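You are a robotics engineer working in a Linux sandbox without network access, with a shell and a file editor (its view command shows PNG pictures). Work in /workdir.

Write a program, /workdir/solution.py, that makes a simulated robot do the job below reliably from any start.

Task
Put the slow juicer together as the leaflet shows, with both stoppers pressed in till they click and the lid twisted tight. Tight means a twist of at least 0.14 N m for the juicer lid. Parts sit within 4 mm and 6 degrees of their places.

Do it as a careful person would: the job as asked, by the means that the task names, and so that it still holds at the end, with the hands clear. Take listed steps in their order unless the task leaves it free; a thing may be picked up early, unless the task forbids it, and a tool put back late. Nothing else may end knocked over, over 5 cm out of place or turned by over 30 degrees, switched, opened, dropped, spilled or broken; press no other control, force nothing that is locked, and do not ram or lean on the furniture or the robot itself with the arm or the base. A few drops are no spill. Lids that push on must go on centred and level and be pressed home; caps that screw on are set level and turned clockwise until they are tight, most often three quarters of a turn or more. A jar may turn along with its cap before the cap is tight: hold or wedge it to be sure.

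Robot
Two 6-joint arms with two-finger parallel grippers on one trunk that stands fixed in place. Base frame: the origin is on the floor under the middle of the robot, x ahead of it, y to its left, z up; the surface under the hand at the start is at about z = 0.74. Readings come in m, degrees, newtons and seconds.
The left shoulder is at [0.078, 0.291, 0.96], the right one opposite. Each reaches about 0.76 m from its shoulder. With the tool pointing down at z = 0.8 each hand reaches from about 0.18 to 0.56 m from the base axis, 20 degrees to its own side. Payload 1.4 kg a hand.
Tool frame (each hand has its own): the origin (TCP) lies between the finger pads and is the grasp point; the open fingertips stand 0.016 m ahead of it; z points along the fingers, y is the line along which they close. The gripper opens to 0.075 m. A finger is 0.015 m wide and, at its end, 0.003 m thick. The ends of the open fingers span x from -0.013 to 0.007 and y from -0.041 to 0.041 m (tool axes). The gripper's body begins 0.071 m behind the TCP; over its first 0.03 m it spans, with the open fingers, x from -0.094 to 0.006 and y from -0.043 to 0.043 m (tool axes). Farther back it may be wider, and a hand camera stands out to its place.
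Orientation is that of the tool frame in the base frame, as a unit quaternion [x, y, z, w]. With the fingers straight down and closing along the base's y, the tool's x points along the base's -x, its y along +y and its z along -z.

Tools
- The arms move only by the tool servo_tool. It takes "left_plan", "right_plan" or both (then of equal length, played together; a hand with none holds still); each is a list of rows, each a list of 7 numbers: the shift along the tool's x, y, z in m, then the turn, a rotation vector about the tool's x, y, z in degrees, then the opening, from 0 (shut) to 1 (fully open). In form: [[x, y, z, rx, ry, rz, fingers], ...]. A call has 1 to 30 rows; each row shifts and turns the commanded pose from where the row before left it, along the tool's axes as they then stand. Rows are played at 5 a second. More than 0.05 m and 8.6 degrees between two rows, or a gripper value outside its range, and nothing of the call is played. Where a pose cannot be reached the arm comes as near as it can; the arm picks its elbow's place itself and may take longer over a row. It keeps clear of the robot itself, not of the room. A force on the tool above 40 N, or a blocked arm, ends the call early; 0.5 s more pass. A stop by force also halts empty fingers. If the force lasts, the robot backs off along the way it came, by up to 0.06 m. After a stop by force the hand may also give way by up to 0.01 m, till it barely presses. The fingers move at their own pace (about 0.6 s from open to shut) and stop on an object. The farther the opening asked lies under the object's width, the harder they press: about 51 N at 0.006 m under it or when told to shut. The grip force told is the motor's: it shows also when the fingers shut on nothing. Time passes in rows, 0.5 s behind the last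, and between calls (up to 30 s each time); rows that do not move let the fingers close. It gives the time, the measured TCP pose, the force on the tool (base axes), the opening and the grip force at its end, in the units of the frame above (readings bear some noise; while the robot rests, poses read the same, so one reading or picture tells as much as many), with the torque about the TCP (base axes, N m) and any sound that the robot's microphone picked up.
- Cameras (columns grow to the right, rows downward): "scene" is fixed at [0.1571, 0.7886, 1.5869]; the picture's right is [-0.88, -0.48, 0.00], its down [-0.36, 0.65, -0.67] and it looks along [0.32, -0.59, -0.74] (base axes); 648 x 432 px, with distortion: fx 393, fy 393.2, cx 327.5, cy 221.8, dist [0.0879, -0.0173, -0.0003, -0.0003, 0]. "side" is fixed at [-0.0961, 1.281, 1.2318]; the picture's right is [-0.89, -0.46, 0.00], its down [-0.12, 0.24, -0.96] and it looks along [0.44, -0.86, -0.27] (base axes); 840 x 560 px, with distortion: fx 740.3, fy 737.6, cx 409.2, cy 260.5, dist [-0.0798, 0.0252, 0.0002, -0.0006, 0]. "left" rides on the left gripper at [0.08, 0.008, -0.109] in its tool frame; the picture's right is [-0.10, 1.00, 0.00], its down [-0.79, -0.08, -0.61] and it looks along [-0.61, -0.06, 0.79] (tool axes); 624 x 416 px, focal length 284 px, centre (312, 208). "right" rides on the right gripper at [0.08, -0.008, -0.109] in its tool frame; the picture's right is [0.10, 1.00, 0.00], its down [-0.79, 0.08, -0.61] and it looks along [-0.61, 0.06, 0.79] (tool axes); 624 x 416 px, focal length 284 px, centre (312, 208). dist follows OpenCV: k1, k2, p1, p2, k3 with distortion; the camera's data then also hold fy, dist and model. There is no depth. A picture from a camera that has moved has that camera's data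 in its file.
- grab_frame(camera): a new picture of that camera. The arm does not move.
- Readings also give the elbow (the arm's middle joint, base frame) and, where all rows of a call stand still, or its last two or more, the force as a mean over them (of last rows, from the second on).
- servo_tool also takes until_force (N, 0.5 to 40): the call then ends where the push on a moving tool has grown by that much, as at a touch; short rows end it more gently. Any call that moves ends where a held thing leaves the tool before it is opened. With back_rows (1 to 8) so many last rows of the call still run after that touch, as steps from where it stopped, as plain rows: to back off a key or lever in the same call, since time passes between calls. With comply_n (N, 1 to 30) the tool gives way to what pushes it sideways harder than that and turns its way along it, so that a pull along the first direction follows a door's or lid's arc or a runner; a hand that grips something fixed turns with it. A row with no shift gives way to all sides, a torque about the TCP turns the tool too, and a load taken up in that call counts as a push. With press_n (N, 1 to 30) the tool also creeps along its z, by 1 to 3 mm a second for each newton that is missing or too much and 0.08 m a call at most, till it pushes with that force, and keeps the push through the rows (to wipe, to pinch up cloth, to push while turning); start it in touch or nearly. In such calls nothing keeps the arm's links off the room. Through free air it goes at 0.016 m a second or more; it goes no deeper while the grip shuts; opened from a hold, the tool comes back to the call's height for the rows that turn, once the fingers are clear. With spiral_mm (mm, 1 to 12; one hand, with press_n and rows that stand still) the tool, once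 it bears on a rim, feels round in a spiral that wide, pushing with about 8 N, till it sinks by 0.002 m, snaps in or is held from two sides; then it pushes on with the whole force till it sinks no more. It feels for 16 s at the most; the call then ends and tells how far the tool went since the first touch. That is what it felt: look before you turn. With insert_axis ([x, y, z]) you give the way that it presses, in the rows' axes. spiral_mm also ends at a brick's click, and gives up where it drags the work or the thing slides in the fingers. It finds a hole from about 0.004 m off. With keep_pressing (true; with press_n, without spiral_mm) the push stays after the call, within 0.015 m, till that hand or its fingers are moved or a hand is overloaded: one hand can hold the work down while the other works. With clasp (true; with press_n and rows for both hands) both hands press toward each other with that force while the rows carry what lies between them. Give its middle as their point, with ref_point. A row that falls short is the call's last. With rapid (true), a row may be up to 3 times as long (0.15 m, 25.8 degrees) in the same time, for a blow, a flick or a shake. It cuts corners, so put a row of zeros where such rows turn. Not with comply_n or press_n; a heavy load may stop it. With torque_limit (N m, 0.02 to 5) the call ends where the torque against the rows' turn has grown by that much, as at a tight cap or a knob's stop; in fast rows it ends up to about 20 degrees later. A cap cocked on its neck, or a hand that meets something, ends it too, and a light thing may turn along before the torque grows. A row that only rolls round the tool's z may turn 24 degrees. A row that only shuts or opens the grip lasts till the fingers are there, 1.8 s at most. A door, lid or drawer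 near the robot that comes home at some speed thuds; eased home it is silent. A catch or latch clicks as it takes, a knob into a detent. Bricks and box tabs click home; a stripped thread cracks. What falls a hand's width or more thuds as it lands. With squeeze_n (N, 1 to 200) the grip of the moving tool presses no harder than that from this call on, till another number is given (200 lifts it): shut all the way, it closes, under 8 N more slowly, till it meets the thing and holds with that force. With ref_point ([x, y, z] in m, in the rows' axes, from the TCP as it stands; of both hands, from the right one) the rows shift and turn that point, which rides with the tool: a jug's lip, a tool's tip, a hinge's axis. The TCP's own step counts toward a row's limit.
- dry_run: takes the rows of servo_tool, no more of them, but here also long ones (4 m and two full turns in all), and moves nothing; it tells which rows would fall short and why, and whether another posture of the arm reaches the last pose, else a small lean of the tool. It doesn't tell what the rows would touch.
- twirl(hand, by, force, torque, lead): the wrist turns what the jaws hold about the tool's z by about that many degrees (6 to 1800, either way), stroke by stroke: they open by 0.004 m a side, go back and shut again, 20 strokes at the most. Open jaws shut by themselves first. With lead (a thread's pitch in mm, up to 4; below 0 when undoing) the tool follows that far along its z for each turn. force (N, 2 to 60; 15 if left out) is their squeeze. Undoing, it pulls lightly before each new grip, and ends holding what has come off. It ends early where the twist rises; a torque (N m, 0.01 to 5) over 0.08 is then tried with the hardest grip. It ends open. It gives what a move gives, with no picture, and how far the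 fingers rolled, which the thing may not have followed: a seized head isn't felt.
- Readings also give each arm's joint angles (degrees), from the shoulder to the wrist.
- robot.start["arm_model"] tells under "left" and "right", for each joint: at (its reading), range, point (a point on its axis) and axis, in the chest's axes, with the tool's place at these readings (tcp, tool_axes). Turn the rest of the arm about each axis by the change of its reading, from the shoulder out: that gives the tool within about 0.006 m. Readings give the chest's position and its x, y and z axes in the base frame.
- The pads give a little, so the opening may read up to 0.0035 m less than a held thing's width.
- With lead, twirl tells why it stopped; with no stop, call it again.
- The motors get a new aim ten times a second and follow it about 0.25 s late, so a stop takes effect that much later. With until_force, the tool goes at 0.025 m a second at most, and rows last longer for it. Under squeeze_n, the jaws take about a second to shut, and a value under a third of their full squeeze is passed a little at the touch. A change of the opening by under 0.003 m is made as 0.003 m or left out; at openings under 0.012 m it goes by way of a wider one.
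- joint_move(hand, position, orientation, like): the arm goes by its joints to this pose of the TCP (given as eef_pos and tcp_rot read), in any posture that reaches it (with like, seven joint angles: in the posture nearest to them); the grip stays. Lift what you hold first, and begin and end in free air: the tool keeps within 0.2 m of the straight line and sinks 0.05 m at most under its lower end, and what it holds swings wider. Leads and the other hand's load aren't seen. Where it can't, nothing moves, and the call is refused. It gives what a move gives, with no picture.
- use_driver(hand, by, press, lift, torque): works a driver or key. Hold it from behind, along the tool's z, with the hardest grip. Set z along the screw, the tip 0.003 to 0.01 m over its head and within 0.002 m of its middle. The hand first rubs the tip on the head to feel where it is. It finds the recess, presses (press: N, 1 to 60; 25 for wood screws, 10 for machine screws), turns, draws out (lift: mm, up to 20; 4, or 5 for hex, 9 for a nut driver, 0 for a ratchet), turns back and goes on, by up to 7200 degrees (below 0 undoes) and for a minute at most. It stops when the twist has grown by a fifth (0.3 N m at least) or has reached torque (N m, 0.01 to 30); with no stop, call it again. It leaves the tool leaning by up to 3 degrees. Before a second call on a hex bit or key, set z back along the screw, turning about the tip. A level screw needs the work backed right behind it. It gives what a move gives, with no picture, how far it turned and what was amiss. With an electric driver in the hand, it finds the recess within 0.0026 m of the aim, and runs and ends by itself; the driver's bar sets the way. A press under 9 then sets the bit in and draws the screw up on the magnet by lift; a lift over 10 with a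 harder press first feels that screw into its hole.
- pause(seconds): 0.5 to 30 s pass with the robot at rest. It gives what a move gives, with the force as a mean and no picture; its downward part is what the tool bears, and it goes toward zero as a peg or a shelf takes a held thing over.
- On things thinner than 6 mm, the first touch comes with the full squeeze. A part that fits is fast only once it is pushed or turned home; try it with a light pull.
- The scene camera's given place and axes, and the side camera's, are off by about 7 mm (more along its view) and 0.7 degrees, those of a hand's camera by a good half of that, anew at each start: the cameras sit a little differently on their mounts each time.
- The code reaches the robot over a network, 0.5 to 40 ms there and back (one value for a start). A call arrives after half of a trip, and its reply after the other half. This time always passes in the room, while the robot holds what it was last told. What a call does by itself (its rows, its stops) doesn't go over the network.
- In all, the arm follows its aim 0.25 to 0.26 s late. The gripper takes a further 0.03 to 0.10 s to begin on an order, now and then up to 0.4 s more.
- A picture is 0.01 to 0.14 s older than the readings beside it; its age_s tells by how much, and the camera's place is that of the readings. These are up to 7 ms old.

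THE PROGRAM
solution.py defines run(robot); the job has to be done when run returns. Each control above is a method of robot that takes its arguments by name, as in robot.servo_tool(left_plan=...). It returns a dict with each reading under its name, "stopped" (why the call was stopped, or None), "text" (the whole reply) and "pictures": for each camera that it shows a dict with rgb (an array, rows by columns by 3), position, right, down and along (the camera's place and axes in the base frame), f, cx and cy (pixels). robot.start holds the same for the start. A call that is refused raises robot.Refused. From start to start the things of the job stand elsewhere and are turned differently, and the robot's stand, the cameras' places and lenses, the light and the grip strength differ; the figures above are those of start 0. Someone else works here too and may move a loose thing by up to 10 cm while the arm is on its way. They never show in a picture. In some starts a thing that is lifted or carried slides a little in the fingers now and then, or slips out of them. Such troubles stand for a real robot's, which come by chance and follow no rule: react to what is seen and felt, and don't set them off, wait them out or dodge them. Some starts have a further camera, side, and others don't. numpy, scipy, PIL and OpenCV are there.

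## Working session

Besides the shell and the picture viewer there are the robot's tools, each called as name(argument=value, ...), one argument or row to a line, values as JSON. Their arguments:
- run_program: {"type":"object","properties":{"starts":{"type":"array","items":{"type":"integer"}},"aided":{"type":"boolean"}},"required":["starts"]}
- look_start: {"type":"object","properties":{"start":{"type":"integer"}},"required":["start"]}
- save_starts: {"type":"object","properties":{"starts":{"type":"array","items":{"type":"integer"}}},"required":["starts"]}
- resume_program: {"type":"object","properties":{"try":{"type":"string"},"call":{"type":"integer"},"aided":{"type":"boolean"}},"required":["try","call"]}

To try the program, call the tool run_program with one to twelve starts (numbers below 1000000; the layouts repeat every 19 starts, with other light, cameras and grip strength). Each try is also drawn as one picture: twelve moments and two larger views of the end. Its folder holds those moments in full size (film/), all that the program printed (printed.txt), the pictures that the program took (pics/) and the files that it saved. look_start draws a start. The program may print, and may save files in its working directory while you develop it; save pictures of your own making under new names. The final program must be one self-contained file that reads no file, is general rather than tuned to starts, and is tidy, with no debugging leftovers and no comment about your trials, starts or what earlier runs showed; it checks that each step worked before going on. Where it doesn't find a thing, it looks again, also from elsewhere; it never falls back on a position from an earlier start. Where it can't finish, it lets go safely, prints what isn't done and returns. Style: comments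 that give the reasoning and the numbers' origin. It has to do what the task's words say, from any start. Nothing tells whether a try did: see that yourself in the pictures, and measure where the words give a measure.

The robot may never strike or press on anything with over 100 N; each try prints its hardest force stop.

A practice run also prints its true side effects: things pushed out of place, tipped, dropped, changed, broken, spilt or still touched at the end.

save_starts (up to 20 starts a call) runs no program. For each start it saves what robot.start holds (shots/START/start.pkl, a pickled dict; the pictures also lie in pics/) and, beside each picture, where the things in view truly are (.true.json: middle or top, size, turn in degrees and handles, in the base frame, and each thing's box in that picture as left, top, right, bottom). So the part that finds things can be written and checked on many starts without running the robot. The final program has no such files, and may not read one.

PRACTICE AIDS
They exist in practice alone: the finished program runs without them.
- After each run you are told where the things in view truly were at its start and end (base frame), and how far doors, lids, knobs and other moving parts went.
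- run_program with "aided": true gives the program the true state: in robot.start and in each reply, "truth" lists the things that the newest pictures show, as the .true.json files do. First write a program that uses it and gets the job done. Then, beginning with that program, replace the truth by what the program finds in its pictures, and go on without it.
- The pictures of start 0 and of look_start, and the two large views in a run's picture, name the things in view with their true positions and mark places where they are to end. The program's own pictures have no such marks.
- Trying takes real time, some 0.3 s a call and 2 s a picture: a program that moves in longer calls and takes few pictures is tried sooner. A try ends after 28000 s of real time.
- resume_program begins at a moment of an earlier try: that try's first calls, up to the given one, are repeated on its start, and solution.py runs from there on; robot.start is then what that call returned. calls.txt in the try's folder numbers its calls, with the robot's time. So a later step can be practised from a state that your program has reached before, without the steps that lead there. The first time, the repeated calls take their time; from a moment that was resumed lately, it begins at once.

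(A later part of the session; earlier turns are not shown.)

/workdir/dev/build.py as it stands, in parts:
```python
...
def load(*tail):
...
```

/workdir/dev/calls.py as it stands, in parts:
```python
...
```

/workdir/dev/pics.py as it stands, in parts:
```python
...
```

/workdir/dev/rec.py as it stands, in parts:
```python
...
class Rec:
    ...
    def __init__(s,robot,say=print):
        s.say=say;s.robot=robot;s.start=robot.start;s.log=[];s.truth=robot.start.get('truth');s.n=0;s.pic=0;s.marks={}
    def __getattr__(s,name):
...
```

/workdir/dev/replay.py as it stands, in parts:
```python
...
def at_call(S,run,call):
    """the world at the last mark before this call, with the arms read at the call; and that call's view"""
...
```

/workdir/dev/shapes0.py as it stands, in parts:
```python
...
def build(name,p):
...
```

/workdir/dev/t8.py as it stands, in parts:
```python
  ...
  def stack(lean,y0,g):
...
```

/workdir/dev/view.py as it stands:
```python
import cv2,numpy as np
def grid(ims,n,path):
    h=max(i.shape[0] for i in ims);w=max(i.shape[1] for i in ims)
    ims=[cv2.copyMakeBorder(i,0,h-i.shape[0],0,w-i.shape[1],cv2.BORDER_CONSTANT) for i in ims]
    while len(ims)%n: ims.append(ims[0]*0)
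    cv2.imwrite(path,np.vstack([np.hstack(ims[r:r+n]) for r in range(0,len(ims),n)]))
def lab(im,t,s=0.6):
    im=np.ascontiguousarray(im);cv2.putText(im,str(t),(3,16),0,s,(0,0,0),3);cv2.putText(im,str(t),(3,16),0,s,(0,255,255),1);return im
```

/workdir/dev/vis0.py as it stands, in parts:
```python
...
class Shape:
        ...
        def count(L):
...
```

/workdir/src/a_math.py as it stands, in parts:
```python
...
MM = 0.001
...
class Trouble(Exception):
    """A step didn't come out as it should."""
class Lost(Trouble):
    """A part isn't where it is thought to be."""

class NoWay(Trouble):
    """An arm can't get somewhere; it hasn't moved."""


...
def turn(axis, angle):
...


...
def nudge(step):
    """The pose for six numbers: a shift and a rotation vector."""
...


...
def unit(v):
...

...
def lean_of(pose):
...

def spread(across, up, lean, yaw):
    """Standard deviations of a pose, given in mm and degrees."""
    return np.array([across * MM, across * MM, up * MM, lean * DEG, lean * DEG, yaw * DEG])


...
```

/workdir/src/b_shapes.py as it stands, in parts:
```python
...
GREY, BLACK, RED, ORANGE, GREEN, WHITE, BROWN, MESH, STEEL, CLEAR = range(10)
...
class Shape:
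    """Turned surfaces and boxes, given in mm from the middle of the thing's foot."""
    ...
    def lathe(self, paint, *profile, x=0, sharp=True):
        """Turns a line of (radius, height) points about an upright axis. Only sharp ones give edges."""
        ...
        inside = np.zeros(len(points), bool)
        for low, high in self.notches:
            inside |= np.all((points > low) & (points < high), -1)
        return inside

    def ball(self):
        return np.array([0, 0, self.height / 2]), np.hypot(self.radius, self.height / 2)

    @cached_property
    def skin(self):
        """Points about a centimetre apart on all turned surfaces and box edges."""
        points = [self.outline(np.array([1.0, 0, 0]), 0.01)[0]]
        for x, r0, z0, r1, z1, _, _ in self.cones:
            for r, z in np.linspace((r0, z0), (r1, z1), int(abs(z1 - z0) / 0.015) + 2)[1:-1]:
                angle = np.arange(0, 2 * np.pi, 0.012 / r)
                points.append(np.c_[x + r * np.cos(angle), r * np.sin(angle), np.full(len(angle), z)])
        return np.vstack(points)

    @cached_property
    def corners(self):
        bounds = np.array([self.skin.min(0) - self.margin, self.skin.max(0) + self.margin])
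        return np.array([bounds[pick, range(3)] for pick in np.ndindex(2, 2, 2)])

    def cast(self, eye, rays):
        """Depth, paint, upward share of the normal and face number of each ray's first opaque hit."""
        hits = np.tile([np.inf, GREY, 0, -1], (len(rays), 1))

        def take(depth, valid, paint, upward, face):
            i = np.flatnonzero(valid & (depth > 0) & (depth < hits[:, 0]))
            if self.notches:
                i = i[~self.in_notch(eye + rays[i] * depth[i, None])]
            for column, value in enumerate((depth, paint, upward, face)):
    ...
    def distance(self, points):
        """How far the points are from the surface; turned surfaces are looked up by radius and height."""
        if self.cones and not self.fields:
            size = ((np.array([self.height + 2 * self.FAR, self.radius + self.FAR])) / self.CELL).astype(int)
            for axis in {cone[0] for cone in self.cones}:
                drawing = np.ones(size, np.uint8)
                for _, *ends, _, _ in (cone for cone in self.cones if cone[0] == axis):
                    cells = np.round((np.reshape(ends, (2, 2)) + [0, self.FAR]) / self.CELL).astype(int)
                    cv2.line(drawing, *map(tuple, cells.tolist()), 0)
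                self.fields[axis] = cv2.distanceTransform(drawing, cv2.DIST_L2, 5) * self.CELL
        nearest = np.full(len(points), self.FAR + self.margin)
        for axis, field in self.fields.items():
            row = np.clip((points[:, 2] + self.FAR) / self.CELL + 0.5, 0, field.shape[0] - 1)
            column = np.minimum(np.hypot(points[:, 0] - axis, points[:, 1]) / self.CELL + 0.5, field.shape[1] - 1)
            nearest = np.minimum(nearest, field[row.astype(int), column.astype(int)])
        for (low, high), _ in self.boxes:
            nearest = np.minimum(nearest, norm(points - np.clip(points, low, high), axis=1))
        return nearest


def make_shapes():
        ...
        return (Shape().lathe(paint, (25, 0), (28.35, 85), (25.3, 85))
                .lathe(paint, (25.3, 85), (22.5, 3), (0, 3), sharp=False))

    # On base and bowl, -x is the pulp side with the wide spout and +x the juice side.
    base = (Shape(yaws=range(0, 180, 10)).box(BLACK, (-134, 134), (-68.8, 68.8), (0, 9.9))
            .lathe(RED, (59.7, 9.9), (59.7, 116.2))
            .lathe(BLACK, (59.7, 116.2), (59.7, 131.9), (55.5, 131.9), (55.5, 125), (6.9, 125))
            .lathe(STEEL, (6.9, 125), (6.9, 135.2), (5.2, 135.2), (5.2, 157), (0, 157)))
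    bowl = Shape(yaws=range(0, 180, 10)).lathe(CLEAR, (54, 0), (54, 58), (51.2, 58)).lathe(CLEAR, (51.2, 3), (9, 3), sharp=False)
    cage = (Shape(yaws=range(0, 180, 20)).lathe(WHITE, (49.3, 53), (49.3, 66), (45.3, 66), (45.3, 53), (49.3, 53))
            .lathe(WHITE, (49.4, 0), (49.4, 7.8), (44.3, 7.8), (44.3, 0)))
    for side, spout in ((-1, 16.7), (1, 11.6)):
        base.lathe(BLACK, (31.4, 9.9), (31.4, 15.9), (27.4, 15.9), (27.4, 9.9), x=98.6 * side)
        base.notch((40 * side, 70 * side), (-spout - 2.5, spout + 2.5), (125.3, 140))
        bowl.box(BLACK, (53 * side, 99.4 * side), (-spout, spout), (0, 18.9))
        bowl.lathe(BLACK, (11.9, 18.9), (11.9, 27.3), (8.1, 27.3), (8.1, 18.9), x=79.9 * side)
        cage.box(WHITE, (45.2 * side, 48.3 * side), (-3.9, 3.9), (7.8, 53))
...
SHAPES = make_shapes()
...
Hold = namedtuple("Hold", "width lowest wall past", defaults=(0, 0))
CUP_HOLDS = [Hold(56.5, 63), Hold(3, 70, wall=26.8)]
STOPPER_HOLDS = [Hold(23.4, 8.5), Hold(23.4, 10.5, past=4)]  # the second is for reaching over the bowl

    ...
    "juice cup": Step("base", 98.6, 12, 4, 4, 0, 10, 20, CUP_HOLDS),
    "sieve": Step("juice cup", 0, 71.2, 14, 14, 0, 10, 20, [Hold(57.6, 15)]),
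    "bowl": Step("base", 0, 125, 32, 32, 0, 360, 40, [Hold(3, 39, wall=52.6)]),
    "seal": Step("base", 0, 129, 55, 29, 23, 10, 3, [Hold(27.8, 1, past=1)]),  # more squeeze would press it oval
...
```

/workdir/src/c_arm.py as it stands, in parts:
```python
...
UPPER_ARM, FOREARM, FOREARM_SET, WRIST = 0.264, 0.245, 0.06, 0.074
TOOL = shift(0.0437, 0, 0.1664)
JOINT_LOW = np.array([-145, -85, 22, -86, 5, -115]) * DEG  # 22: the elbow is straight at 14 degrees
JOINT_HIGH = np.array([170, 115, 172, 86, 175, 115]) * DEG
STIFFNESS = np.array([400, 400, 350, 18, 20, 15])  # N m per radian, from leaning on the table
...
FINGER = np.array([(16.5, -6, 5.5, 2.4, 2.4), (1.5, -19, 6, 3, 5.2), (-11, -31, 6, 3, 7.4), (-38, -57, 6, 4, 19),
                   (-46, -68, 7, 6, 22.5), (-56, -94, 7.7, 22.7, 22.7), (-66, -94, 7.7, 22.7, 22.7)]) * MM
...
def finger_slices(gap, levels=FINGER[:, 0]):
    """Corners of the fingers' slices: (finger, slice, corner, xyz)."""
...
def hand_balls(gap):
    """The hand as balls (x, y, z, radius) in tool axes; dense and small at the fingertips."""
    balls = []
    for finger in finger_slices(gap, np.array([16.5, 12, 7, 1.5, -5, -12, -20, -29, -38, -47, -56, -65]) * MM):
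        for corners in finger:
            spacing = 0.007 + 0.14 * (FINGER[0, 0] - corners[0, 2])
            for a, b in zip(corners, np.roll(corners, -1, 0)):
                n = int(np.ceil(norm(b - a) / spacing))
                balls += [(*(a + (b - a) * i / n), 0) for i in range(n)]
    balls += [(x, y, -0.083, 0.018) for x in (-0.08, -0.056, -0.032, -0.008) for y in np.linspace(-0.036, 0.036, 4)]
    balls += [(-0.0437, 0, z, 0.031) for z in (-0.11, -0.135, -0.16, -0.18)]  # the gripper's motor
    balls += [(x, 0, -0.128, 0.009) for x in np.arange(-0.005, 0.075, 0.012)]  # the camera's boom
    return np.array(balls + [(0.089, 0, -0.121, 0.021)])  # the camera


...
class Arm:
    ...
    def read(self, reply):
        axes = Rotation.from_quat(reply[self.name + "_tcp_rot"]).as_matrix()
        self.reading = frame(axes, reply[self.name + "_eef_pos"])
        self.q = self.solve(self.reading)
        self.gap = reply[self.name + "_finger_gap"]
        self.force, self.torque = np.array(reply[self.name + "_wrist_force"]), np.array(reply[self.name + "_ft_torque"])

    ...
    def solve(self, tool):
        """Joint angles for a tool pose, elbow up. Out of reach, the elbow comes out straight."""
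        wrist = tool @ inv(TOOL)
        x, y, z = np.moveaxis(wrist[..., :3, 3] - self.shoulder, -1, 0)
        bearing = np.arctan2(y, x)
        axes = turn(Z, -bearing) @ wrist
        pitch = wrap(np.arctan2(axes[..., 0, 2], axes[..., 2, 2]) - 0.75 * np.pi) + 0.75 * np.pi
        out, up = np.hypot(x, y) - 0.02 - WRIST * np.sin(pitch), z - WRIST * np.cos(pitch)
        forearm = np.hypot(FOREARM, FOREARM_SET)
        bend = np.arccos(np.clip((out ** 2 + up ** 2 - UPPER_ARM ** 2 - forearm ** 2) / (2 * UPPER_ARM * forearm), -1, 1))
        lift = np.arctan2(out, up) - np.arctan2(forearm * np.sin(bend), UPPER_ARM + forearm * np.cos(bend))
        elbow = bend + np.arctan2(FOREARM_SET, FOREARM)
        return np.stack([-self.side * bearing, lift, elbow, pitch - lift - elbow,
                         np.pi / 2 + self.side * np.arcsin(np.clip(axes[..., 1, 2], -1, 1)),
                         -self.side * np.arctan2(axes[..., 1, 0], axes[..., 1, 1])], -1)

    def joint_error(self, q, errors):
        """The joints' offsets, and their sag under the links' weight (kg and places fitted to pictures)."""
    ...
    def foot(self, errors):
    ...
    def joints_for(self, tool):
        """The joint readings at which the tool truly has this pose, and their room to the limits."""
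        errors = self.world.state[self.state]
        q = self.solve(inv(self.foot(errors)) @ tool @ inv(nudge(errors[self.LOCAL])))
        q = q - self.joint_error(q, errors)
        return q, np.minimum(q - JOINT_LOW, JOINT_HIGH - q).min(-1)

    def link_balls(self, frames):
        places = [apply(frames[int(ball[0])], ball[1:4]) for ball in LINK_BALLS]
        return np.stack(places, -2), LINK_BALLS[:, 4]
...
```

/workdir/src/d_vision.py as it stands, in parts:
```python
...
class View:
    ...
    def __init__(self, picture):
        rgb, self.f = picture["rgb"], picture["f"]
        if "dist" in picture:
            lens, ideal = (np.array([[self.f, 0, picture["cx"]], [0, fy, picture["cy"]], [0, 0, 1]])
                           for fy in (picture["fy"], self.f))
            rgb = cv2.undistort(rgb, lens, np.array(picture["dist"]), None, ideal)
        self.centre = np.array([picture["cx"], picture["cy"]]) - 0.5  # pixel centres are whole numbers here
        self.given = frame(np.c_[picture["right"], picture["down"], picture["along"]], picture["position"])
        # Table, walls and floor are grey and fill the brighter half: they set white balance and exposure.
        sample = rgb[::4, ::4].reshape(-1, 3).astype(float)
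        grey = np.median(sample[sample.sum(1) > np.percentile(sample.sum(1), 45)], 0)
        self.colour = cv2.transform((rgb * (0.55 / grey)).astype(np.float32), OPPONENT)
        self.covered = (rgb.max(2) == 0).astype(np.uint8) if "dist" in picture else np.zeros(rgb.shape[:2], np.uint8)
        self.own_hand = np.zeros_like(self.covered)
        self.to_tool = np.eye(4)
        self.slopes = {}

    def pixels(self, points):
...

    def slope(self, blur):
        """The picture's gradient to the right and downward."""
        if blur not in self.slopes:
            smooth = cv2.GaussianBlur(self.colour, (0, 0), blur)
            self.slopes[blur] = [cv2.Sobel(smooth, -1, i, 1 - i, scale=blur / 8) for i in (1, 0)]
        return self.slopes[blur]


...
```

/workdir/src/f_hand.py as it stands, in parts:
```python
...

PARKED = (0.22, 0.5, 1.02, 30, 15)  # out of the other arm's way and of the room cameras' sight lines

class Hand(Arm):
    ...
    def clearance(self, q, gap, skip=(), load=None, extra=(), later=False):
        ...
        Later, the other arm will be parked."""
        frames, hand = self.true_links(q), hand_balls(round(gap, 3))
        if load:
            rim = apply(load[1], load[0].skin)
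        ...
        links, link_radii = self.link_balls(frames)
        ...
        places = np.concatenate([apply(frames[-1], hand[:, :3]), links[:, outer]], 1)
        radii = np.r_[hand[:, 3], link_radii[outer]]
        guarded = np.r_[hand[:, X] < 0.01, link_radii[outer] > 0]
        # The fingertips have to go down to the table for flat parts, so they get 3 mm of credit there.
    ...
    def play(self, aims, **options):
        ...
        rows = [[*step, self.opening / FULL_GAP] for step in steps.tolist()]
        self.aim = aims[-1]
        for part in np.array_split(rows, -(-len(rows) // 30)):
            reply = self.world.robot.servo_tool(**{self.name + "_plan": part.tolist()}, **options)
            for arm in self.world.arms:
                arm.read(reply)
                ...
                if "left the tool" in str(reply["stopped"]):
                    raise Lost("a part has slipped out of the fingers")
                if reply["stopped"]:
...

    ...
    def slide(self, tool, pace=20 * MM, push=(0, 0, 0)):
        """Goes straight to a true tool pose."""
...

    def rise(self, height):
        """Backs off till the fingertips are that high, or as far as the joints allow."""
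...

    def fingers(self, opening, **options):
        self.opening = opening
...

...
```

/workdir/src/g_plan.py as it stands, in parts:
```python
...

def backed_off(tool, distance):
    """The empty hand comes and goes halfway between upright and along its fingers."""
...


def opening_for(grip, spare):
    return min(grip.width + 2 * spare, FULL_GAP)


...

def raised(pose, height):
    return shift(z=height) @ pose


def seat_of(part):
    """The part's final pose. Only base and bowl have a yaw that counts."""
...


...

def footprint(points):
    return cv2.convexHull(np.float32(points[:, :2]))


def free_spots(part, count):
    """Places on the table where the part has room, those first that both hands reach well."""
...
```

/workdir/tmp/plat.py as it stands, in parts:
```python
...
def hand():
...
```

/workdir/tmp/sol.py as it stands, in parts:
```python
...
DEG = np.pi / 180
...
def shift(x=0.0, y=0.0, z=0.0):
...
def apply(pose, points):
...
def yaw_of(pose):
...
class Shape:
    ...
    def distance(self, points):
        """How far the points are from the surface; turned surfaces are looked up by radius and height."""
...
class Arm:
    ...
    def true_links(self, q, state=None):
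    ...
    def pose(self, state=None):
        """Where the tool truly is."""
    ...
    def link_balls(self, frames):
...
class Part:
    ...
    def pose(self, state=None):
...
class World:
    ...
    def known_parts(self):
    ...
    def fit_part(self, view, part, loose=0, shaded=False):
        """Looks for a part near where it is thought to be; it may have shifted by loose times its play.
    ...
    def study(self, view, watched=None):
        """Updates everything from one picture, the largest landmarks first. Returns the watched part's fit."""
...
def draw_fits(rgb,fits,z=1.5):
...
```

View /workdir/tmp/a.png

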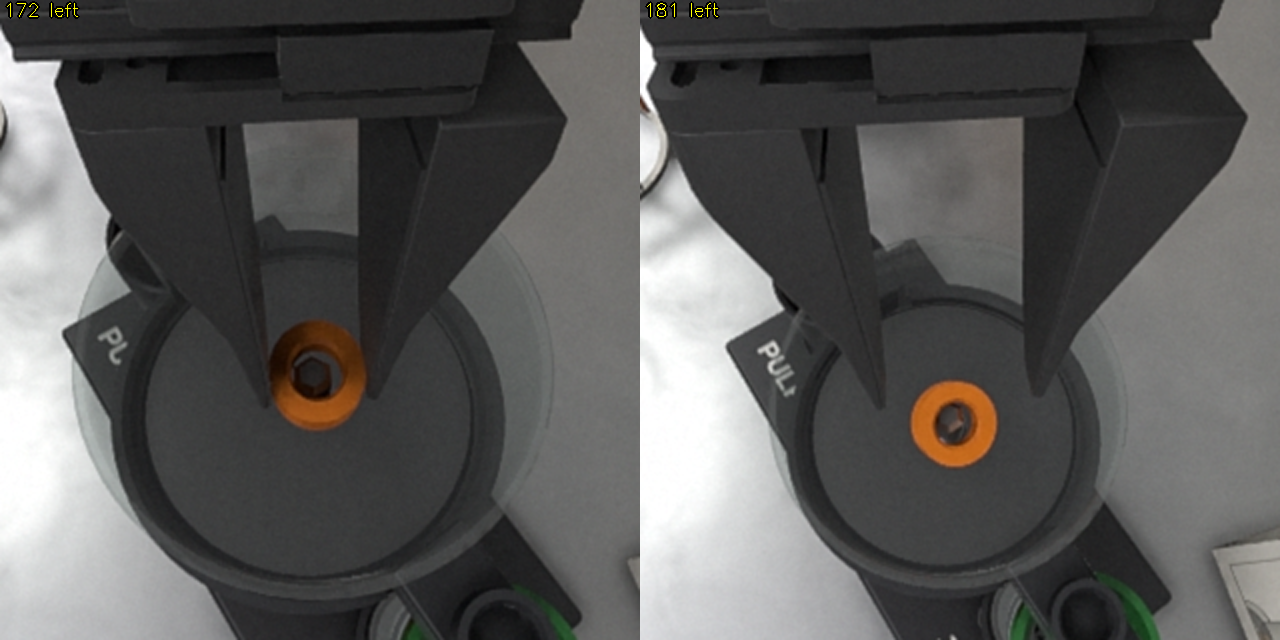

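```bash
cd /workdir && cat > dev/t18.py <<'E'
from replay import *
import build;S=build.load('aid');from sol import *
for c in (146,147,149,150,154,156,157):
    W,v,d=at_call(S,'024_start40',c);h=W.arms[1];fr=h.true_links(h.q);P,R=h.link_balls(fr)
    best=sorted((float(p.shape.distance(apply(inv(p.pose()),P))[i]-R[i]),p.name,i) for p in W.known_parts() for i in range(len(P)))[:3]
    print(c,np.round(h.q/DEG),[(round(a*1000),b,i) for a,b,i in best],'wrist',fr[3][:3,3]*1000,fr[4][:3,3]*1000)
print(W.base.pose()[:3,3]*1000,yaw_of(W.base.pose())/DEG)
print([k for k in d['log'][146][2] if 'leant' in k], d['log'][146][2]['text'][-300:])
E
cd dev && OMP_NUM_THREADS=1 timeout 300 python3 t18.py; cd ..; grep -l "leant" runs/*/trace.txt; grep -h "leant" runs/*/trace.txt | cut -c1-90 | head -30
```

```text
146 [ 35.  27. 116.  48.  81.  33.] [(17, 'bowl', 13), (30, 'auger', 1), (30, 'auger', 2)] wrist [ 321.8 -106.6 1032.3] [ 309.9 -116.2  959.9]
147 [ 36.  31. 118.  43.  81.  33.] [(11, 'bowl', 13), (30, 'base', 13), (30, 'auger', 1)] wrist [ 321.4 -106.1 1006.2] [ 309.  -116.2  933.9]
149 [ 36.  34. 119.  39.  81.  34.] [(13, 'bowl', 13), (20, 'base', 13), (30, 'auger', 1)] wrist [ 318.2 -107.2  989.9] [ 306.  -117.2  917.6]
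150 [ 36.  35. 120.  37.  81.  34.] [(14, 'bowl', 13), (15, 'base', 13), (30, 'auger', 1)] wrist [ 316.5 -106.7  980.2] [ 304.3 -116.7  907.9]
154 [ 36.  35. 119.  38.  81.  34.] [(14, 'bowl', 13), (15, 'base', 13), (30, 'auger', 1)] wrist [ 316.2 -105.6  981.5] [ 303.6 -116.1  909.3]
156 [ 36.  29. 117.  46.  81.  34.] [(16, 'bowl', 13), (30, 'auger', 1), (30, 'auger', 2)] wrist [ 317.8 -104.5 1021. ] [ 304.9 -115.1  948.9]
157 [ 36.  29. 117.  46.  81.  34.] [(16, 'bowl', 13), (30, 'auger', 1), (30, 'auger', 2)] wrist [ 317.8 -104.5 1021. ] [ 304.9 -115.1  948.9]
[412.6 -12.2 740.4] 177.95516730196354
['the right forearm leant on something, up to 10 N'] 5.7, 31.4, 0.0, 117.6, 42.7, 80.9, 33.5]
right_elbow: [0.1879, -0.208, 1.185]
right joints allow a turn about the tool's z of: [80.0, -120.0]
the right forearm leant on something, up to 10 N
chest position: [-0.0001, 0.0, 0.9601]
chest axes: [[1.0, 0.0, 0.0001], [0.0, 1.0, 0.0], [-0.0001, 0.0, 1.0]]
runs/024_start40/trace.txt
   [147]  {'the right forearm leant on something, up to 10 N': ''}
   [149]  {'the right forearm leant on something, up to 15 N': ''}
   [150]  {'the right forearm leant on something, up to 12 N': ''}
   [152]  {'the right forearm leant on something, up to 7 N': ''}
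   [153]  {'the right forearm leant on something, up to 6 N': ''}
   [154]  {'the right forearm leant on something, up to 4 N': ''}
   [155]  {'the right forearm leant on something, up to 12 N': ''}
   [156]  {'the right forearm leant on something, up to 6 N': ''}
```

```bash
cd /workdir && tail -14 runs/024_start38/trace.txt | cut -c1-150; python3 dev/calls.py 024_start38 338 352 lid | cut -c1-130; grep -h "held" runs/025_start{46,49}/trace.txt | awk '{t=$0; sub(/.*tilt/,"",t); split(t,a," "); if (a[1]+0>3 || $6!="L1") print}' | cut -c1-130 | head -30
```

```text
   [316]  {'heard': 'snap'}
  finished 316 True  off[-4.6  4.6 -4.3] lean1 err[-5  4 -5] foot146 tilt0 F [-3. -6. 10.] T [ 0.5 -2.  -0.1]
  moved 319 juice stopper True
== 319 lid left tilt65 cost3.8 
    look 323 q0.55 n152 j2 L1  at[ 620. -164.   -0.] err[-1 -1 -1] foot0 tilt0 gap60.8
    look 325 q0.43 n281 j1 L1  at[ 620. -164.   -0.] err[-1 -1 -1] foot0 tilt0 gap60.8
    look 328 q0.42 n415 j1 L1  at[ 620. -164.   -0.] err[-1 -1 -1] foot0 tilt0 gap60.8
    held 332 q0.53 n408 j1 L1  at[ 617. -161.   34.] err[0 0 0] foot31 tilt1 gap41.2
    held 334 q0.54 n409 j0 L1  off[-3.4 -1.1 60.3] lean0 err[2 0 0] foot234 tilt1 gap41.2
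    held 337 q0.53 n330 j0 L1  off[-3.   0.1 24.8] lean0 err[ 2  0 -2] foot200 tilt0 gap41.2
    held 343 q0.55 n209 j2 L1  off[1.  0.2 4.1] lean0 err[ 1  0 -1] foot179 tilt1 gap41.2
  descend 343 True aside [0. 0.] F [1. 1. 2.]
  !! 352 tighten_lid NoWay the left hand can't reach that far
END the left hand can't reach that far
338 servo l3 pos[578.  147.5 292.8] gap41.2/30N F[0 0 0] Tz0.03 | r lid [587 146] 197/0 y-138  
339 servo l3 pos[577.2 147.3 287.8] gap41.2/30N F[-1 -1  1] Tz0.00 | r lid [586 146] 193/0 y-138  
340 servo l3 pos[577.2 147.1 281.8] gap41.2/31N F[-3  2 -1] Tz0.05 | r lid [586 146] 187/0 y-138  
341 servo l3 pos[578.4 146.6 281. ] gap41.2/30N F[0 0 1] Tz-0.01 | r lid [588 146] 186/0 y-138  
342 servo l3 pos[578.1 146.6 274.2] gap41.2/30N F[1 1 2] Tz-0.01 | r lid [588 146] 179/1 y-138  
343 grab_ | r lid [588 146] 179/1 y-138  
344 servo l3 pos[578.4 145.7 273.1] gap41.2/31N F[2 0 4] Tz-0.07 | r lid [589 146] 179/0 y-138  
345 servo l6 pos[578.9 150.3 273.8] gap41.2/31N F[-1  0 -1] Tz0.07 | r lid [588 145] 179/0 y-155  
346 servo l6 pos[579.4 153.1 272.8] gap41.2/30N F[-3  1  0] Tz0.03 | r lid [588 146] 178/0 y-173  
347 servo l6 pos[581.4 155.4 272.9] gap41.2/30N F[-2 -1 -2] Tz0.05 | r lid [588 145] 178/0 y170  
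348 servo l6 pos[586.2 157.2 272.9] gap41.2/30N F[-5  0 -4] Tz0.01 | r lid [589 146] 177/0 y152  
349 servo l3 pos[586.6 156.5 273.7] gap41.2/30N F[-6  0 -5] Tz0.01 | r lid [590 146] 177/1 y152  
350 servo l1 pos[587.6 156.2 274.2] gap52.2/0N F[3 0 1] Tz-0.01 | r lid [589 146] 177/0 y152  
351 servo l29 pos[583.8 137.8 267.2] gap52.2/0N F[-1  1 -2] Tz-0.01 | r lid [589 146] 177/0 y152  
352 grab_ | r lid [589 146] 177/0 y152  
    held 324 q0.00 n0 j-1 L7  at[179. -57.  38.] err[-2 -1 -1] foot38 tilt0 gap22.0
    held 329 q0.00 n0 j-1 L7  at[182. -55.  37.] err[-2  0 -2] foot37 tilt0 gap22.0
    held 333 q0.00 n0 j-1 L7  at[180. -56.   9.] err[-2  0 -1] foot9 tilt0 gap22.0
    held 338 q0.00 n0 j-1 L7  at[180. -55.  -0.] err[-1  0 -1] foot0 tilt0 gap22.0
SLIP 347 n11 lid  take held0 tcp143 moved[0. 0.] foot0 tilt0
   [366] stopped in row 5 (left hand): the held thing left the tool; the commanded pose is now the  
SLIP 369 n12 seal  down held1 tcp57 moved[ 21. -14.] foot0 tilt180
   [236] stopped in row 5 (right hand): the held thing left the tool; the commanded pose is now the 
SLIP 239 n8 pusher  down held1 tcp127 moved[-34. -52.] foot-6 tilt84
    held 316 q0.00 n0 j-1 L7  at[ 385. -198.   -1.] err[ 2  0 -3] foot0 tilt1 gap22.0
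   [356] stopped in row 4 (right hand): the held thing left the tool; the commanded pose is now the 
SLIP 359 n12 seal  take held1 tcp56 moved[ 24. -12.] foot0 tilt180
   [451] stopped in row 5 (left hand): the held thing left the tool; the commanded pose is now the  
SLIP 454 n16 screen  up held1 tcp183 moved[ 24. -70.] foot0 tilt0
    held 616 q0.00 n0 j-1 L7  at[ 383. -200.   -1.] err[ 1 -1 -3] foot0 tilt1 gap22.0
```

```bash
cd /workdir && tail -16 runs/024_start43/trace.txt | cut -c1-150; cat > dev/t19.py <<'E'
from replay import *
import build;S=build.load('aid');from sol import *
W,v,d=at_call(S,sys.argv[1],int(sys.argv[2]));p=W.parts[sys.argv[3]];fits=[]
for q in W.known_parts():
    if q is not p: fits.append(W.fit_part(v,q))
ims=[]
for loose,sh in((1,0),(3,0),(0,1)):
    s=W.state.copy(),W.covariance.copy();f=W.fit_part(v,p,loose,sh);print(f.quality,f.support,f.good,getattr(f,'jar',0));W.state,W.covariance=s
    if loose==1: cv2.imwrite('/workdir/tmp/a.png',draw_fits(v.rgb,[f],1.5)[::-1,::-1])
E
cd dev; OMP_NUM_THREADS=1 python3 t19.py 024_start43 379 lid
```

```text
  sought 464 lid  at[ 445. -117.   -0.] err[ 0 -2 -1] foot0 tilt0
  relocated 464 lid  at[ 445. -117.   -0.] err[ 0 -2 -1] foot0 tilt0
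== 464 lid left tilt45 cost3.0 
  !! 467 confirm Lost the lid isn't where it was
  sought 492 lid  at[ 445. -117.   -0.] err[ 0 -1 -1] foot0 tilt0
  relocated 492 lid  at[ 445. -117.   -0.] err[ 0 -1 -1] foot0 tilt0
== 492 lid left tilt45 cost3.0 
  !! 495 confirm Lost the lid isn't where it was
  sought 520 lid  at[ 444. -117.   -0.] err[ 0 -2 -1] foot0 tilt0
  relocated 520 lid  at[ 444. -117.   -0.] err[ 0 -2 -1] foot0 tilt0
== 520 lid left tilt45 cost3.0 
  !! 523 confirm Lost the lid isn't where it was
  sought 548 lid  at[ 444. -117.   -0.] err[ 0 -2 -1] foot0 tilt0
  relocated 548 lid  at[ 444. -117.   -0.] err[ 0 -2 -1] foot0 tilt0
  !! 548 assemble Trouble the lid isn't in its place
END the lid isn't in its place
0.3116753846395506 226.5 False 0
0.3112008252924539 227.4 False 0
0.4751319489024373 226.5 False 0
```

View /workdir/tmp/a.png

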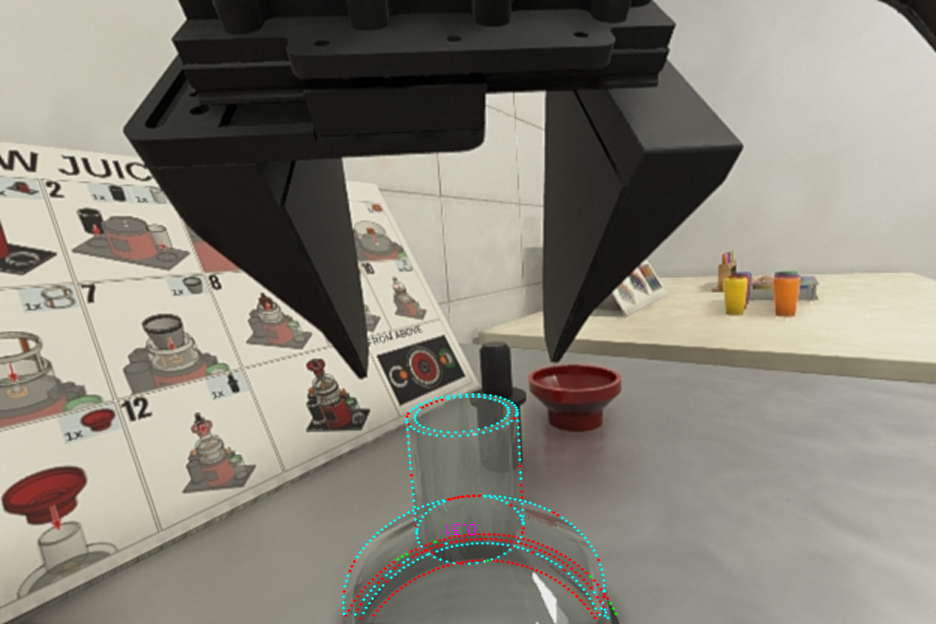

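```bash
cd /workdir && cat > dev/t20.py <<'E'
from replay import *
import build,re;S=build.load('aid');from sol import *
rng=np.random.default_rng(0);res={}
for run in('024_start38','024_start43','024_start40'):
    name=None;seen=0
    for l in open(f'/workdir/runs/{run}/trace.txt'):
        w=l.split()
        if w[0]=='==': name=' '.join(w[2:w.index('left' if 'left' in w else 'right')]);first=('left' in w);seen=0;n0=int(w[1])
        if w[0]=='look' and seen<2 and 'at[' in l:
            seen+=1;W,v,d=at_call(S,run,int(w[1]));p=W.parts[name]
            if max(k for k in d['marks'] if k<int(w[1]))!=n0: continue
            W.study(v);s=W.state.copy(),W.covariance.copy(),p.rest
            for k in range(4):
                a=rng.uniform(0,7);r=rng.uniform(.02,.06)*(k>0);p.rest=shift(r*np.cos(a),r*np.sin(a))@s[2];qs=[]
                for loose,sh in((1,0),(3,0),(0,1)):
                    W.state,W.covariance=s[0].copy(),s[1].copy();f=W.fit_part(v,p,loose,sh);qs.append(f.quality)
                if f.support>15: res.setdefault(name.split()[-1] if 'stop' in name else name,[[],[]])[k>0].append((max(qs[:2]),qs[2]))
for n,(a,b) in res.items():
    a,b=np.array(a),np.array(b);print('%-10s there min %.2f/%.2f  gone: top'%(n,*a.min(0)),np.round(np.sort(b[:,0])[-4:]*100),'shaded',np.round(np.sort(b[:,1])[-3:]*100),len(b))
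E
cd dev; OMP_NUM_THREADS=1 timeout 550 python3 t20.py
```

```text
pulp cup   there min 0.75/0.87  gone: top [18. 31. 35. 68.] shaded [25. 26. 30.] 16
juice cup  there min 0.43/0.42  gone: top [19. 20. 28. 29.] shaded [16. 21. 21.] 18
sieve      there min 0.51/0.84  gone: top [4. 4. 5. 5.] shaded [21. 23. 25.] 18
bowl       there min 0.56/0.65  gone: top [12. 13. 14. 24.] shaded [14. 18. 19.] 18
seal       there min 0.61/0.83  gone: top [0. 0. 8. 8.] shaded [12. 12. 18.] 16
cage       there min 0.53/0.79  gone: top [5. 8. 8. 9.] shaded [15. 19. 20.] 18
screen     there min 0.66/0.84  gone: top [10. 14. 14. 14.] shaded [26. 26. 27.] 18
auger      there min 0.49/0.73  gone: top [15. 15. 16. 20.] shaded [22. 24. 31.] 18
stopper    there min 0.39/0.79  gone: top [3. 3. 5. 5.] shaded [17. 18. 24.] 24
lid        there min 0.43/0.64  gone: top [17. 19. 24. 32.] shaded [24. 29. 30.] 6
```

```bash
cd /workdir && grep -n -B6 -A1 "held 324" runs/025_start46/trace.txt | cut -c1-140; python3 dev/calls.py 025_start46 323 323; python3 dev/pics.py 025_start46 "[320,324]" 2; grep -h "n0 " runs/02[34]*/trace.txt | cut -c1-120 | head
```

```text
108-  descend 308 True aside [0. 0.] F [-3. -6.  2.]
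109-    look 312 q0.60 n469 j2 L1  at[249. 268.   0.] err[-2  0 -1] foot0 tilt0 gap14.5
110-ok cage 
111-    look 314 q0.00 n0 j-1 L0S  at[180. -56.  -0.] err[-2  0 -1] foot0 tilt0 gap41.6
112-    look 316 q0.00 n0 j-1 L0S  at[180. -56.  -0.] err[-2  0 -1] foot0 tilt0 gap41.6
113-    look 319 q0.00 n0 j-1 L0S  at[180. -56.  -0.] err[-2  0 -1] foot0 tilt0 gap41.6
114:    held 324 q0.00 n0 j-1 L7  at[179. -57.  38.] err[-2 -1 -1] foot38 tilt0 gap22.0
115-    held 326 q0.82 n35 j1 L1  at[180. -56.  98.] err[-2  0 -1] foot98 tilt0 gap22.0
323 grab_  
1
    held 51 q0.56 n94 j1 L1  off[-0.6  1.5 21.5] lean0 err[0 2 0] foot33 tilt1 gap54.7
    held 54 q0.54 n89 j1 L1  off[-1.1  0.4 10.9] lean0 err[ 0  2 -1] foot23 tilt1 gap54.7
    held 83 q0.51 n65 j1 L1  off[1.1 0.6 0.3] lean0 err[ 0 -1 -1] foot12 tilt0 gap55.3
    held 103 q0.47 n180 j0 L1  off[-1.2 -1.8 18. ] lean0 err[-1 -1 -1] foot102 tilt0 gap57.1
    look 113 q0.50 n189 j1 L1  off[ 1.5  0.1 -1. ] lean0 err[-2 -2 -1] foot83 tilt0 gap68.0
    held 163 q0.64 n265 j2 L1  off[ 0.2 -0.3  0.3] lean0 err[ 0  1 -1] foot125 tilt1 gap3.8
    look 167 q0.63 n233 j0 L1  off[-0.  -0.3  0.3] lean0 err[0 1 0] foot125 tilt0 gap12.8
    held 180 q0.53 n38 j1 L1  off[ 0.5 -0.9 70.2] lean0 err[ 1  0 -2] foot200 tilt0 gap25.4
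    held 183 q0.53 n38 j1 L1  off[ 0.7 -1.2 35. ] lean0 err[ 1  0 -2] foot165 tilt1 gap25.4
    held 188 q0.33 n39 j6 L3  off[ 1.4 -0.9 22.8] lean0 err[ 3  0 -3] foot154 tilt1 gap25.4
```

View /workdir/tmp/a.png

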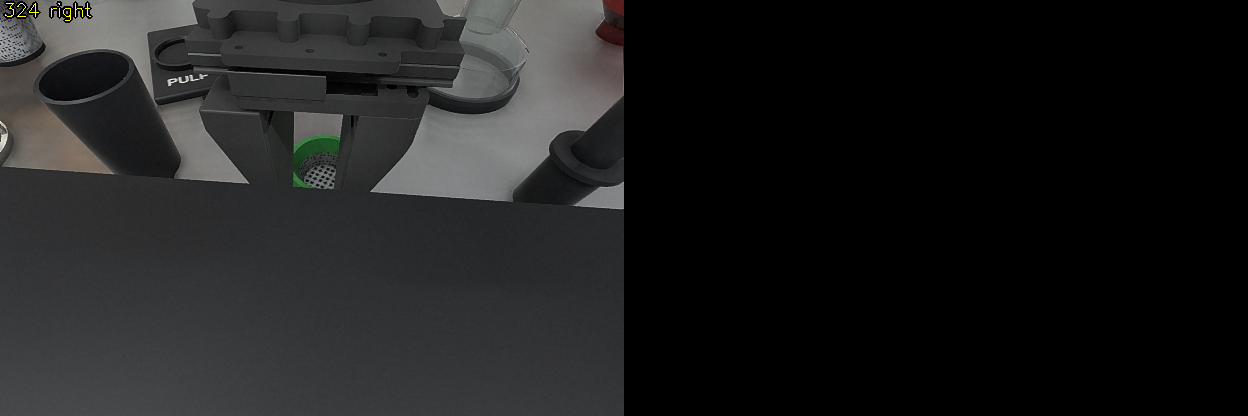

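```bash
cd /workdir && cp -r src tmp/src_ctx5 && python3 - <<'E'
import re
def sub(f,a,b,n=1):
    s=open('src/'+f).read();assert s.count(a)>=1,(f,a[:50]);open('src/'+f,'w').write(s.replace(a,b) if n==0 else s.replace(a,b,n))
# ---- shapes
sub('a_math.py','''def spread(''','''def footprint(points):
    return cv2.convexHull(np.float32(points[:, :2]))


def spread(''')
sub('g_plan.py','''def footprint(points):
    return cv2.convexHull(np.float32(points[:, :2]))


''','')
sub('b_shapes.py','''    def cast(self, eye, rays):''','''    @cached_property
    def falls(self):
        """Its other ways to lie on the table: on each side of its outline that has its middle over it."""
        profile = np.array([cone[1:5] for cone in self.cones if cone[0] == 0]).reshape(-1, 2)
        hull, middle, poses = footprint(np.r_[profile, profile * [-1, 1]])[:, 0], self.skin.mean(0), []
        for a, b in zip(hull, np.roll(hull, -1, 0)):
            along = unit(b - a)
            if a[0] > 0 and b[1] > 0 and -3 * MM < (middle[1:] - a) @ along < norm(b - a) + 3 * MM:
                pose = turn(X, -np.arctan2(along[1], along[0]))
                pose = shift(0, -apply(pose, middle)[Y], -apply(pose, (0, *a))[Z]) @ pose
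                poses += [pose @ turn(Z, roll) for roll in (self.yaws[::2] if along[1] else [0])]
        return [pose for pose in poses if apply(pose, self.skin)[:, Z].min() > -2 * MM]

    def cast(self, eye, rays):''')
sub('b_shapes.py','''                self.fields[axis] = cv2.distanceTransform(drawing, cv2.DIST_L2, 5) * self.CELL''',
'''                drawing = cv2.morphologyEx(drawing, cv2.MORPH_OPEN, np.ones((9, 9)))  # fills the walls
                self.fields[axis] = cv2.distanceTransform(drawing, cv2.DIST_L2, 5) * self.CELL''')
sub('b_shapes.py','''    bowl = Shape(yaws=range(0, 180, 10)).lathe(CLEAR, (54, 0), (54, 58), (51.2, 58)).lathe(CLEAR, (51.2, 3), (9, 3), sharp=False)''',
'''    bowl = (Shape(yaws=range(0, 180, 10)).lathe(CLEAR, (54, 0), (54, 58), (51.2, 58))
            .lathe(CLEAR, (51.2, 58), (51.2, 3), (9, 3), sharp=False))''')
sub('b_shapes.py','''CUP_HOLDS = [Hold(56.5, 63), Hold(3, 70, wall=26.8)]
''','''CUP_HOLDS = [Hold(56.5, 63), Hold(3, 70, wall=26.8), Hold(56.5, 70, past=-4)]  # the last is for the end of the reach
SIEVE_HOLDS = [Hold(57.6, 15), Hold(57.6, 15.5, past=-4)]
BOWL_HOLDS = [Hold(3, 39, wall=52.6), Hold(3, 44, wall=52.6, past=-4), Hold(3, 48, wall=52.6, past=-4)]
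''')
sub('b_shapes.py','[Hold(57.6, 15)])','SIEVE_HOLDS)')
sub('b_shapes.py','[Hold(3, 39, wall=52.6)])','BOWL_HOLDS)')
# ---- arm
sub('c_arm.py','''JOINT_LOW = np.array([-145, -85, 22, -86, 5, -115]) * DEG  # 22: the elbow is straight at 14 degrees
''','''JOINT_LOW = np.array([-145, -85, 15, -86, 5, -115]) * DEG
''')
sub('c_arm.py','''    """The hand as balls (x, y, z, radius) in tool axes; dense and small at the fingertips."""
    balls = []
    for finger in finger_slices(gap, np.array([16.5, 12, 7, 1.5, -5, -12, -20, -29, -38, -47, -56, -65]) * MM):
        for corners in finger:
            spacing = 0.007 + 0.14 * (FINGER[0, 0] - corners[0, 2])
            for a, b in zip(corners, np.roll(corners, -1, 0)):
                n = int(np.ceil(norm(b - a) / spacing))
                balls += [(*(a + (b - a) * i / n), 0) for i in range(n)]
''','''    """The hand as balls (x, y, z, radius) in tool axes. The fingers are points, too close for a wall to pass."""
    balls = [(*corner, 0) for corner in finger_slices(gap, np.arange(16.5, -60, -3) * MM).reshape(-1, 3)]
    for finger in finger_slices(gap, np.array([16.5, 9, 1.5, -8, -20, -34, -50, -65]) * MM):
        for corners in finger:
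            spacing = 0.006 + 0.14 * (FINGER[0, 0] - corners[0, 2])
            for a, b in zip(corners, np.roll(corners, -1, 0)):
                n = int(np.ceil(norm(b - a) / spacing))
                balls += [(*(a + (b - a) * i / n), 0) for i in range(1, n)]
''')
sub('c_arm.py','''        self.q = self.solve(self.reading)
''','''        self.q = self.solve(self.reading)[0]
''')
sub('c_arm.py','''        """Joint angles for a tool pose, elbow up. Out of reach, the elbow comes out straight."""''','''        """Joint angles for a tool pose, elbow up and bent by 6 degrees at least, and the reach that is to spare."""''')
sub('c_arm.py','''        bend = np.arccos(np.clip((out ** 2 + up ** 2 - UPPER_ARM ** 2 - forearm ** 2) / (2 * UPPER_ARM * forearm), -1, 1))
''','''        cosine = (out ** 2 + up ** 2 - UPPER_ARM ** 2 - forearm ** 2) / (2 * UPPER_ARM * forearm)
        bend = np.arccos(np.clip(cosine, -1, np.cos(6 * DEG)))
''')
sub('c_arm.py','''        return np.stack([-self.side * bearing, lift, elbow, pitch - lift - elbow,
                         np.pi / 2 + self.side * np.arcsin(np.clip(axes[..., 1, 2], -1, 1)),
                         -self.side * np.arctan2(axes[..., 1, 0], axes[..., 1, 1])], -1)
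''','''        swivel = np.pi / 2 + self.side * np.arcsin(np.clip(axes[..., 1, 2], -1, 1))
        roll = -self.side * np.arctan2(axes[..., 1, 0], axes[..., 1, 1])
        q = np.stack([-self.side * bearing, lift, elbow, pitch - lift - elbow, swivel, roll], -1)
        return q, UPPER_ARM + forearm - np.hypot(out, up)
''')
sub('c_arm.py','''        """The joint readings at which the tool truly has this pose, and their room to the limits."""
        errors = self.world.state[self.state]
        q = self.solve(inv(self.foot(errors)) @ tool @ inv(nudge(errors[self.LOCAL])))
        q = q - self.joint_error(q, errors)
        return q, np.minimum(q - JOINT_LOW, JOINT_HIGH - q).min(-1)
''','''        """The joint readings at which the tool truly has this pose, and their room to the limits.

        Each 1.5 mm of spare reach after the first count like a degree of room."""
        errors = self.world.state[self.state]
        q, spare = self.solve(inv(self.foot(errors)) @ tool @ inv(nudge(errors[self.LOCAL])))
        q = q - self.joint_error(q, errors)
        return q, np.minimum(np.minimum(q - JOINT_LOW, JOINT_HIGH - q).min(-1), (spare / (1.5 * MM) - 1) * DEG)
''')
# ---- vision
sub('d_vision.py','''        self.slopes = {}
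''','')
sub('d_vision.py','''    def slope(self, blur):
        """The picture's gradient to the right and downward."""
        if blur not in self.slopes:
            smooth = cv2.GaussianBlur(self.colour, (0, 0), blur)
            self.slopes[blur] = [cv2.Sobel(smooth, -1, i, 1 - i, scale=blur / 8) for i in (1, 0)]
        return self.slopes[blur]
''','''    @lru_cache(maxsize=6)
    def slope(self, blur):
        """The picture's gradient to the right and downward."""
        smooth = cv2.GaussianBlur(self.colour, (0, 0), blur)
        return [cv2.Sobel(smooth, -1, i, 1 - i, scale=blur / 8) for i in (1, 0)]
''')
# ---- hand
sub('f_hand.py','''        radii = np.r_[hand[:, 3], link_radii[outer]]
''','''        radii = np.r_[hand[:, 3], link_radii[outer] + 0.015]  # the motors' edges stand out of the links' balls
''')
sub('f_hand.py','''            reply = self.world.robot.servo_tool(**{self.name + "_plan": part.tolist()}, **options)
''','''            try:
                reply = robot.servo_tool(**{self.name + "_plan": part.tolist()}, **options)
            except robot.Refused as refusal:
                self.aim = self.reading
                raise Trouble(str(refusal)) from refusal
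''')
sub('f_hand.py','''        self.aim = aims[-1]
''','''        self.aim, robot = aims[-1], self.world.robot
''')
sub('f_hand.py','''                    raise Lost("a part has slipped out of the fingers")''','''                    raise Dropped("a part has slipped out of the fingers")''')
s=open('src/f_hand.py').read();a=s.index('    def rise(self');b=s.index('    def fingers(')
s=s[:a]+'''    def back_off(self, distance):
        """Backs off by that much, or as far as the joints allow."""
        tools = np.array([backed_off(self.pose(), share * distance) for share in np.linspace(0, 1, 12)])
        reached = np.cumprod(self.joints_for(tools)[1] > -1.5 * DEG).sum()
        if reached > 1 and distance > 0:
            self.slide(tools[reached - 1])

'''+s[b:]
g=open('src/g_plan.py').read();a=g.index('def backed_off');b=g.index('def opening_for');bo=g[a:b];g=g[:a]+g[b:]
a=g.index('def raised');b=g.index('def seat_of');ra=g[a:b];g=g[:a]+g[b:]
s=s.replace('PARKED = (0.22',ra+bo+'PARKED = (0.22',1)
open('src/f_hand.py','w').write(s);open('src/g_plan.py','w').write(g)
sub('a_math.py','''class NoWay(''','''class Dropped(Lost):
    """A part has left the fingers."""


class NoWay(''')
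sub('../dev/rec.py','''s.say=say;''','''s.Refused=getattr(robot,'Refused',KeyError);s.say=say;''')
E
cd dev && cat > t21.py <<'E'
import build;S=build.load('aid');from sol import *
for n,s in SHAPES.items():
    if n not in('base','leaflet','stand'): print(n,[int(lean_of(p)/DEG) for p in s.falls])
print(len(hand_balls(.03)))
E
OMP_NUM_THREADS=1 python3 t21.py; (OMP_NUM_THREADS=1 timeout 550 python3 t4.py 0 1 2 3 4 5 6 7 8 9 > ../tmp/o1 2>&1 & OMP_NUM_THREADS=1 timeout 550 python3 t4.py 10 11 12 13 14 15 16 17 18 > ../tmp/o2 2>&1; wait); cat ../tmp/o1 ../tmp/o2
```

```text
bowl [180, 90, 90, 90]
cage [90, 90, 90, 90, 90, 180]
pulp cup [180, 87]
juice cup [180, 87]
sieve [180, 52, 90]
seal [180, 90]
screen [180, 78]
auger [180, 79]
stopper [122, 180, 53, 90]
lid [114, 180]
hopper [180, 62]
pusher [105, 180, 84, 90]
354
0 28s  pulpcup:l35/1 juicecu:r45/1 sieve:r50/1 bowl:l35/4 seal:XXX cage:l40/3 screen:l40/4 auger:l50/4 pulpsto:l30/1 juicest:r50/2 lid:l70/4 hopper:r25/6>l45/3 pusher:l60/2
1 50s  pulpcup:l30/1 juicecu:r25/8>l35/6 sieve:l35/3 bowl:l20/6>l25/3 seal:l25/5 cage:l35/3 screen:l35/4 auger:l55/3 pulpsto:l25/1 juicest:XXX lid:l55/4 hopper:r60/5 pusher:l55/2
2 17s  pulpcup:r25/2 juicecu:r30/1 sieve:r25/1 bowl:l20/2 seal:l15/6 cage:l25/3 screen:l25/4 auger:l45/3 pulpsto:r25/1 juicest:r25/2 lid:r50/3 hopper:r35/2 pusher:r45/1
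3 33s  pulpcup:l60/3 juicecu:r25/4>l40/1 sieve:l35/1 bowl:l35/4 seal:XXX cage:l45/3 screen:l45/4 auger:l65/4 pulpsto:r40/1 juicest:l35/1 lid:r75/5 hopper:r60/5 pusher:l65/2
4 16s  pulpcup:l35/1 juicecu:r20/1 sieve:r25/1 bowl:l25/2 seal:l25/5 cage:l35/2 screen:l35/4 auger:r55/3 pulpsto:l30/1 juicest:r25/1 lid:r55/4 hopper:r45/3 pusher:l55/2
5 42s  pulpcup:l5/3 juicecu:r25/4>l25/1 sieve:l30/1 bowl:l30/5 seal:r15/10>l20/4 cage:l25/3 screen:l25/4 auger:l50/3 pulpsto:l25/1 juicest:l30/1 lid:l45/3 hopper:r55/4 pusher:r65/2
6 16s  pulpcup:l35/1 juicecu:r35/1 sieve:r35/1 bowl:l40/5 seal:XXX cage:l45/3 screen:l45/4 auger:l65/4 pulpsto:l30/1 juicest:r35/2 lid:l65/4 hopper:r55/4 pusher:l65/2
7 13s  pulpcup:l40/1 juicecu:r30/1 sieve:r30/1 bowl:l30/3 seal:l25/7 cage:l35/3 screen:l40/4 auger:l55/3 pulpsto:l30/1 juicest:r35/1 lid:l65/4 hopper:r60/5 pusher:l60/2
8 20s  pulpcup:l20/1 juicecu:r40/1 sieve:l30/1 bowl:l20/2 seal:l10/10>l20/4 cage:r35/2 screen:l30/4 auger:r50/3 pulpsto:l5/5 juicest:r20/4 lid:l50/3 hopper:r40/2 pusher:l50/1
9 15s  pulpcup:l70/8 juicecu:r35/1 sieve:r35/1 bowl:l50/9>l40/4 seal:XXX cage:l45/3 screen:l50/4 auger:l65/4 pulpsto:r50/3 juicest:r35/1 lid:r65/4 hopper:r50/4 pusher:r65/2
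10 29s  pulpcup:l25/1 juicecu:l35/6 sieve:l35/1 bowl:l20/6>l20/2 seal:l20/4 cage:l30/2 screen:l35/4 auger:l70/4 pulpsto:r45/1 juicest:l35/3 lid:l55/3 hopper:r25/5>l40/2 pusher:l55/2
11 16s  pulpcup:l35/1 juicecu:r35/1 sieve:r25/1 bowl:l20/2 seal:l20/5 cage:l30/3 screen:l35/4 auger:l50/3 pulpsto:l35/1 juicest:r30/1 lid:l60/3 hopper:r50/3 pusher:l55/2
12 41s  pulpcup:l50/11>l40/1 juicecu:r40/1 sieve:r40/1 bowl:l25/2 seal:l25/5 cage:l35/2 screen:l40/4 auger:l55/3 pulpsto:l40/1 juicest:l40/1 lid:l60/4 hopper:r35/6>l45/3 pusher:l55/2
13 17s  pulpcup:l35/1 juicecu:r35/1 sieve:r35/1 bowl:l65/16>l40/5 seal:XXX cage:l45/3 screen:l50/4 auger:l65/4 pulpsto:l35/1 juicest:r35/1 lid:r65/4 hopper:r50/3 pusher:r65/2
14 25s  pulpcup:l20/1 juicecu:r30/1 sieve:l25/1 bowl:l40/6>l20/2 seal:l25/6 cage:l25/2 screen:l30/4 auger:l40/3 pulpsto:l30/1 juicest:r30/1 lid:l65/4 hopper:r45/3 pusher:l50/1
15 59s  pulpcup:l30/1 juicecu:XXX sieve:XXX bowl:l40/9>l40/5 seal:XXX cage:l50/3 screen:l50/5 auger:l65/4 pulpsto:r40/1 juicest:XXX lid:l70/4 hopper:r25/7>l55/4 pusher:r75/3
16 21s  pulpcup:r65/2 juicecu:l50/2 sieve:l25/1 bowl:l30/2 seal:l25/5 cage:l35/3 screen:l35/4 auger:l55/3 pulpsto:l50/2 juicest:l30/1 lid:l60/4 hopper:r25/6>l45/2 pusher:l55/2
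17 19s  pulpcup:l30/1 juicecu:r35/1 sieve:r25/1 bowl:l35/7>l30/3 seal:r25/5 cage:r35/3 screen:l40/4 auger:r45/3 pulpsto:r35/1 juicest:r30/1 lid:r50/3 hopper:r40/2 pusher:r50/1
18 19s  pulpcup:l20/1 juicecu:r30/2 sieve:r55/3 bowl:l20/3 seal:r20/10>l20/4 cage:l35/3 screen:l30/4 auger:l50/3 pulpsto:l30/1 juicest:l50/2 lid:l55/3 hopper:r55/4 pusher:l50/1
```

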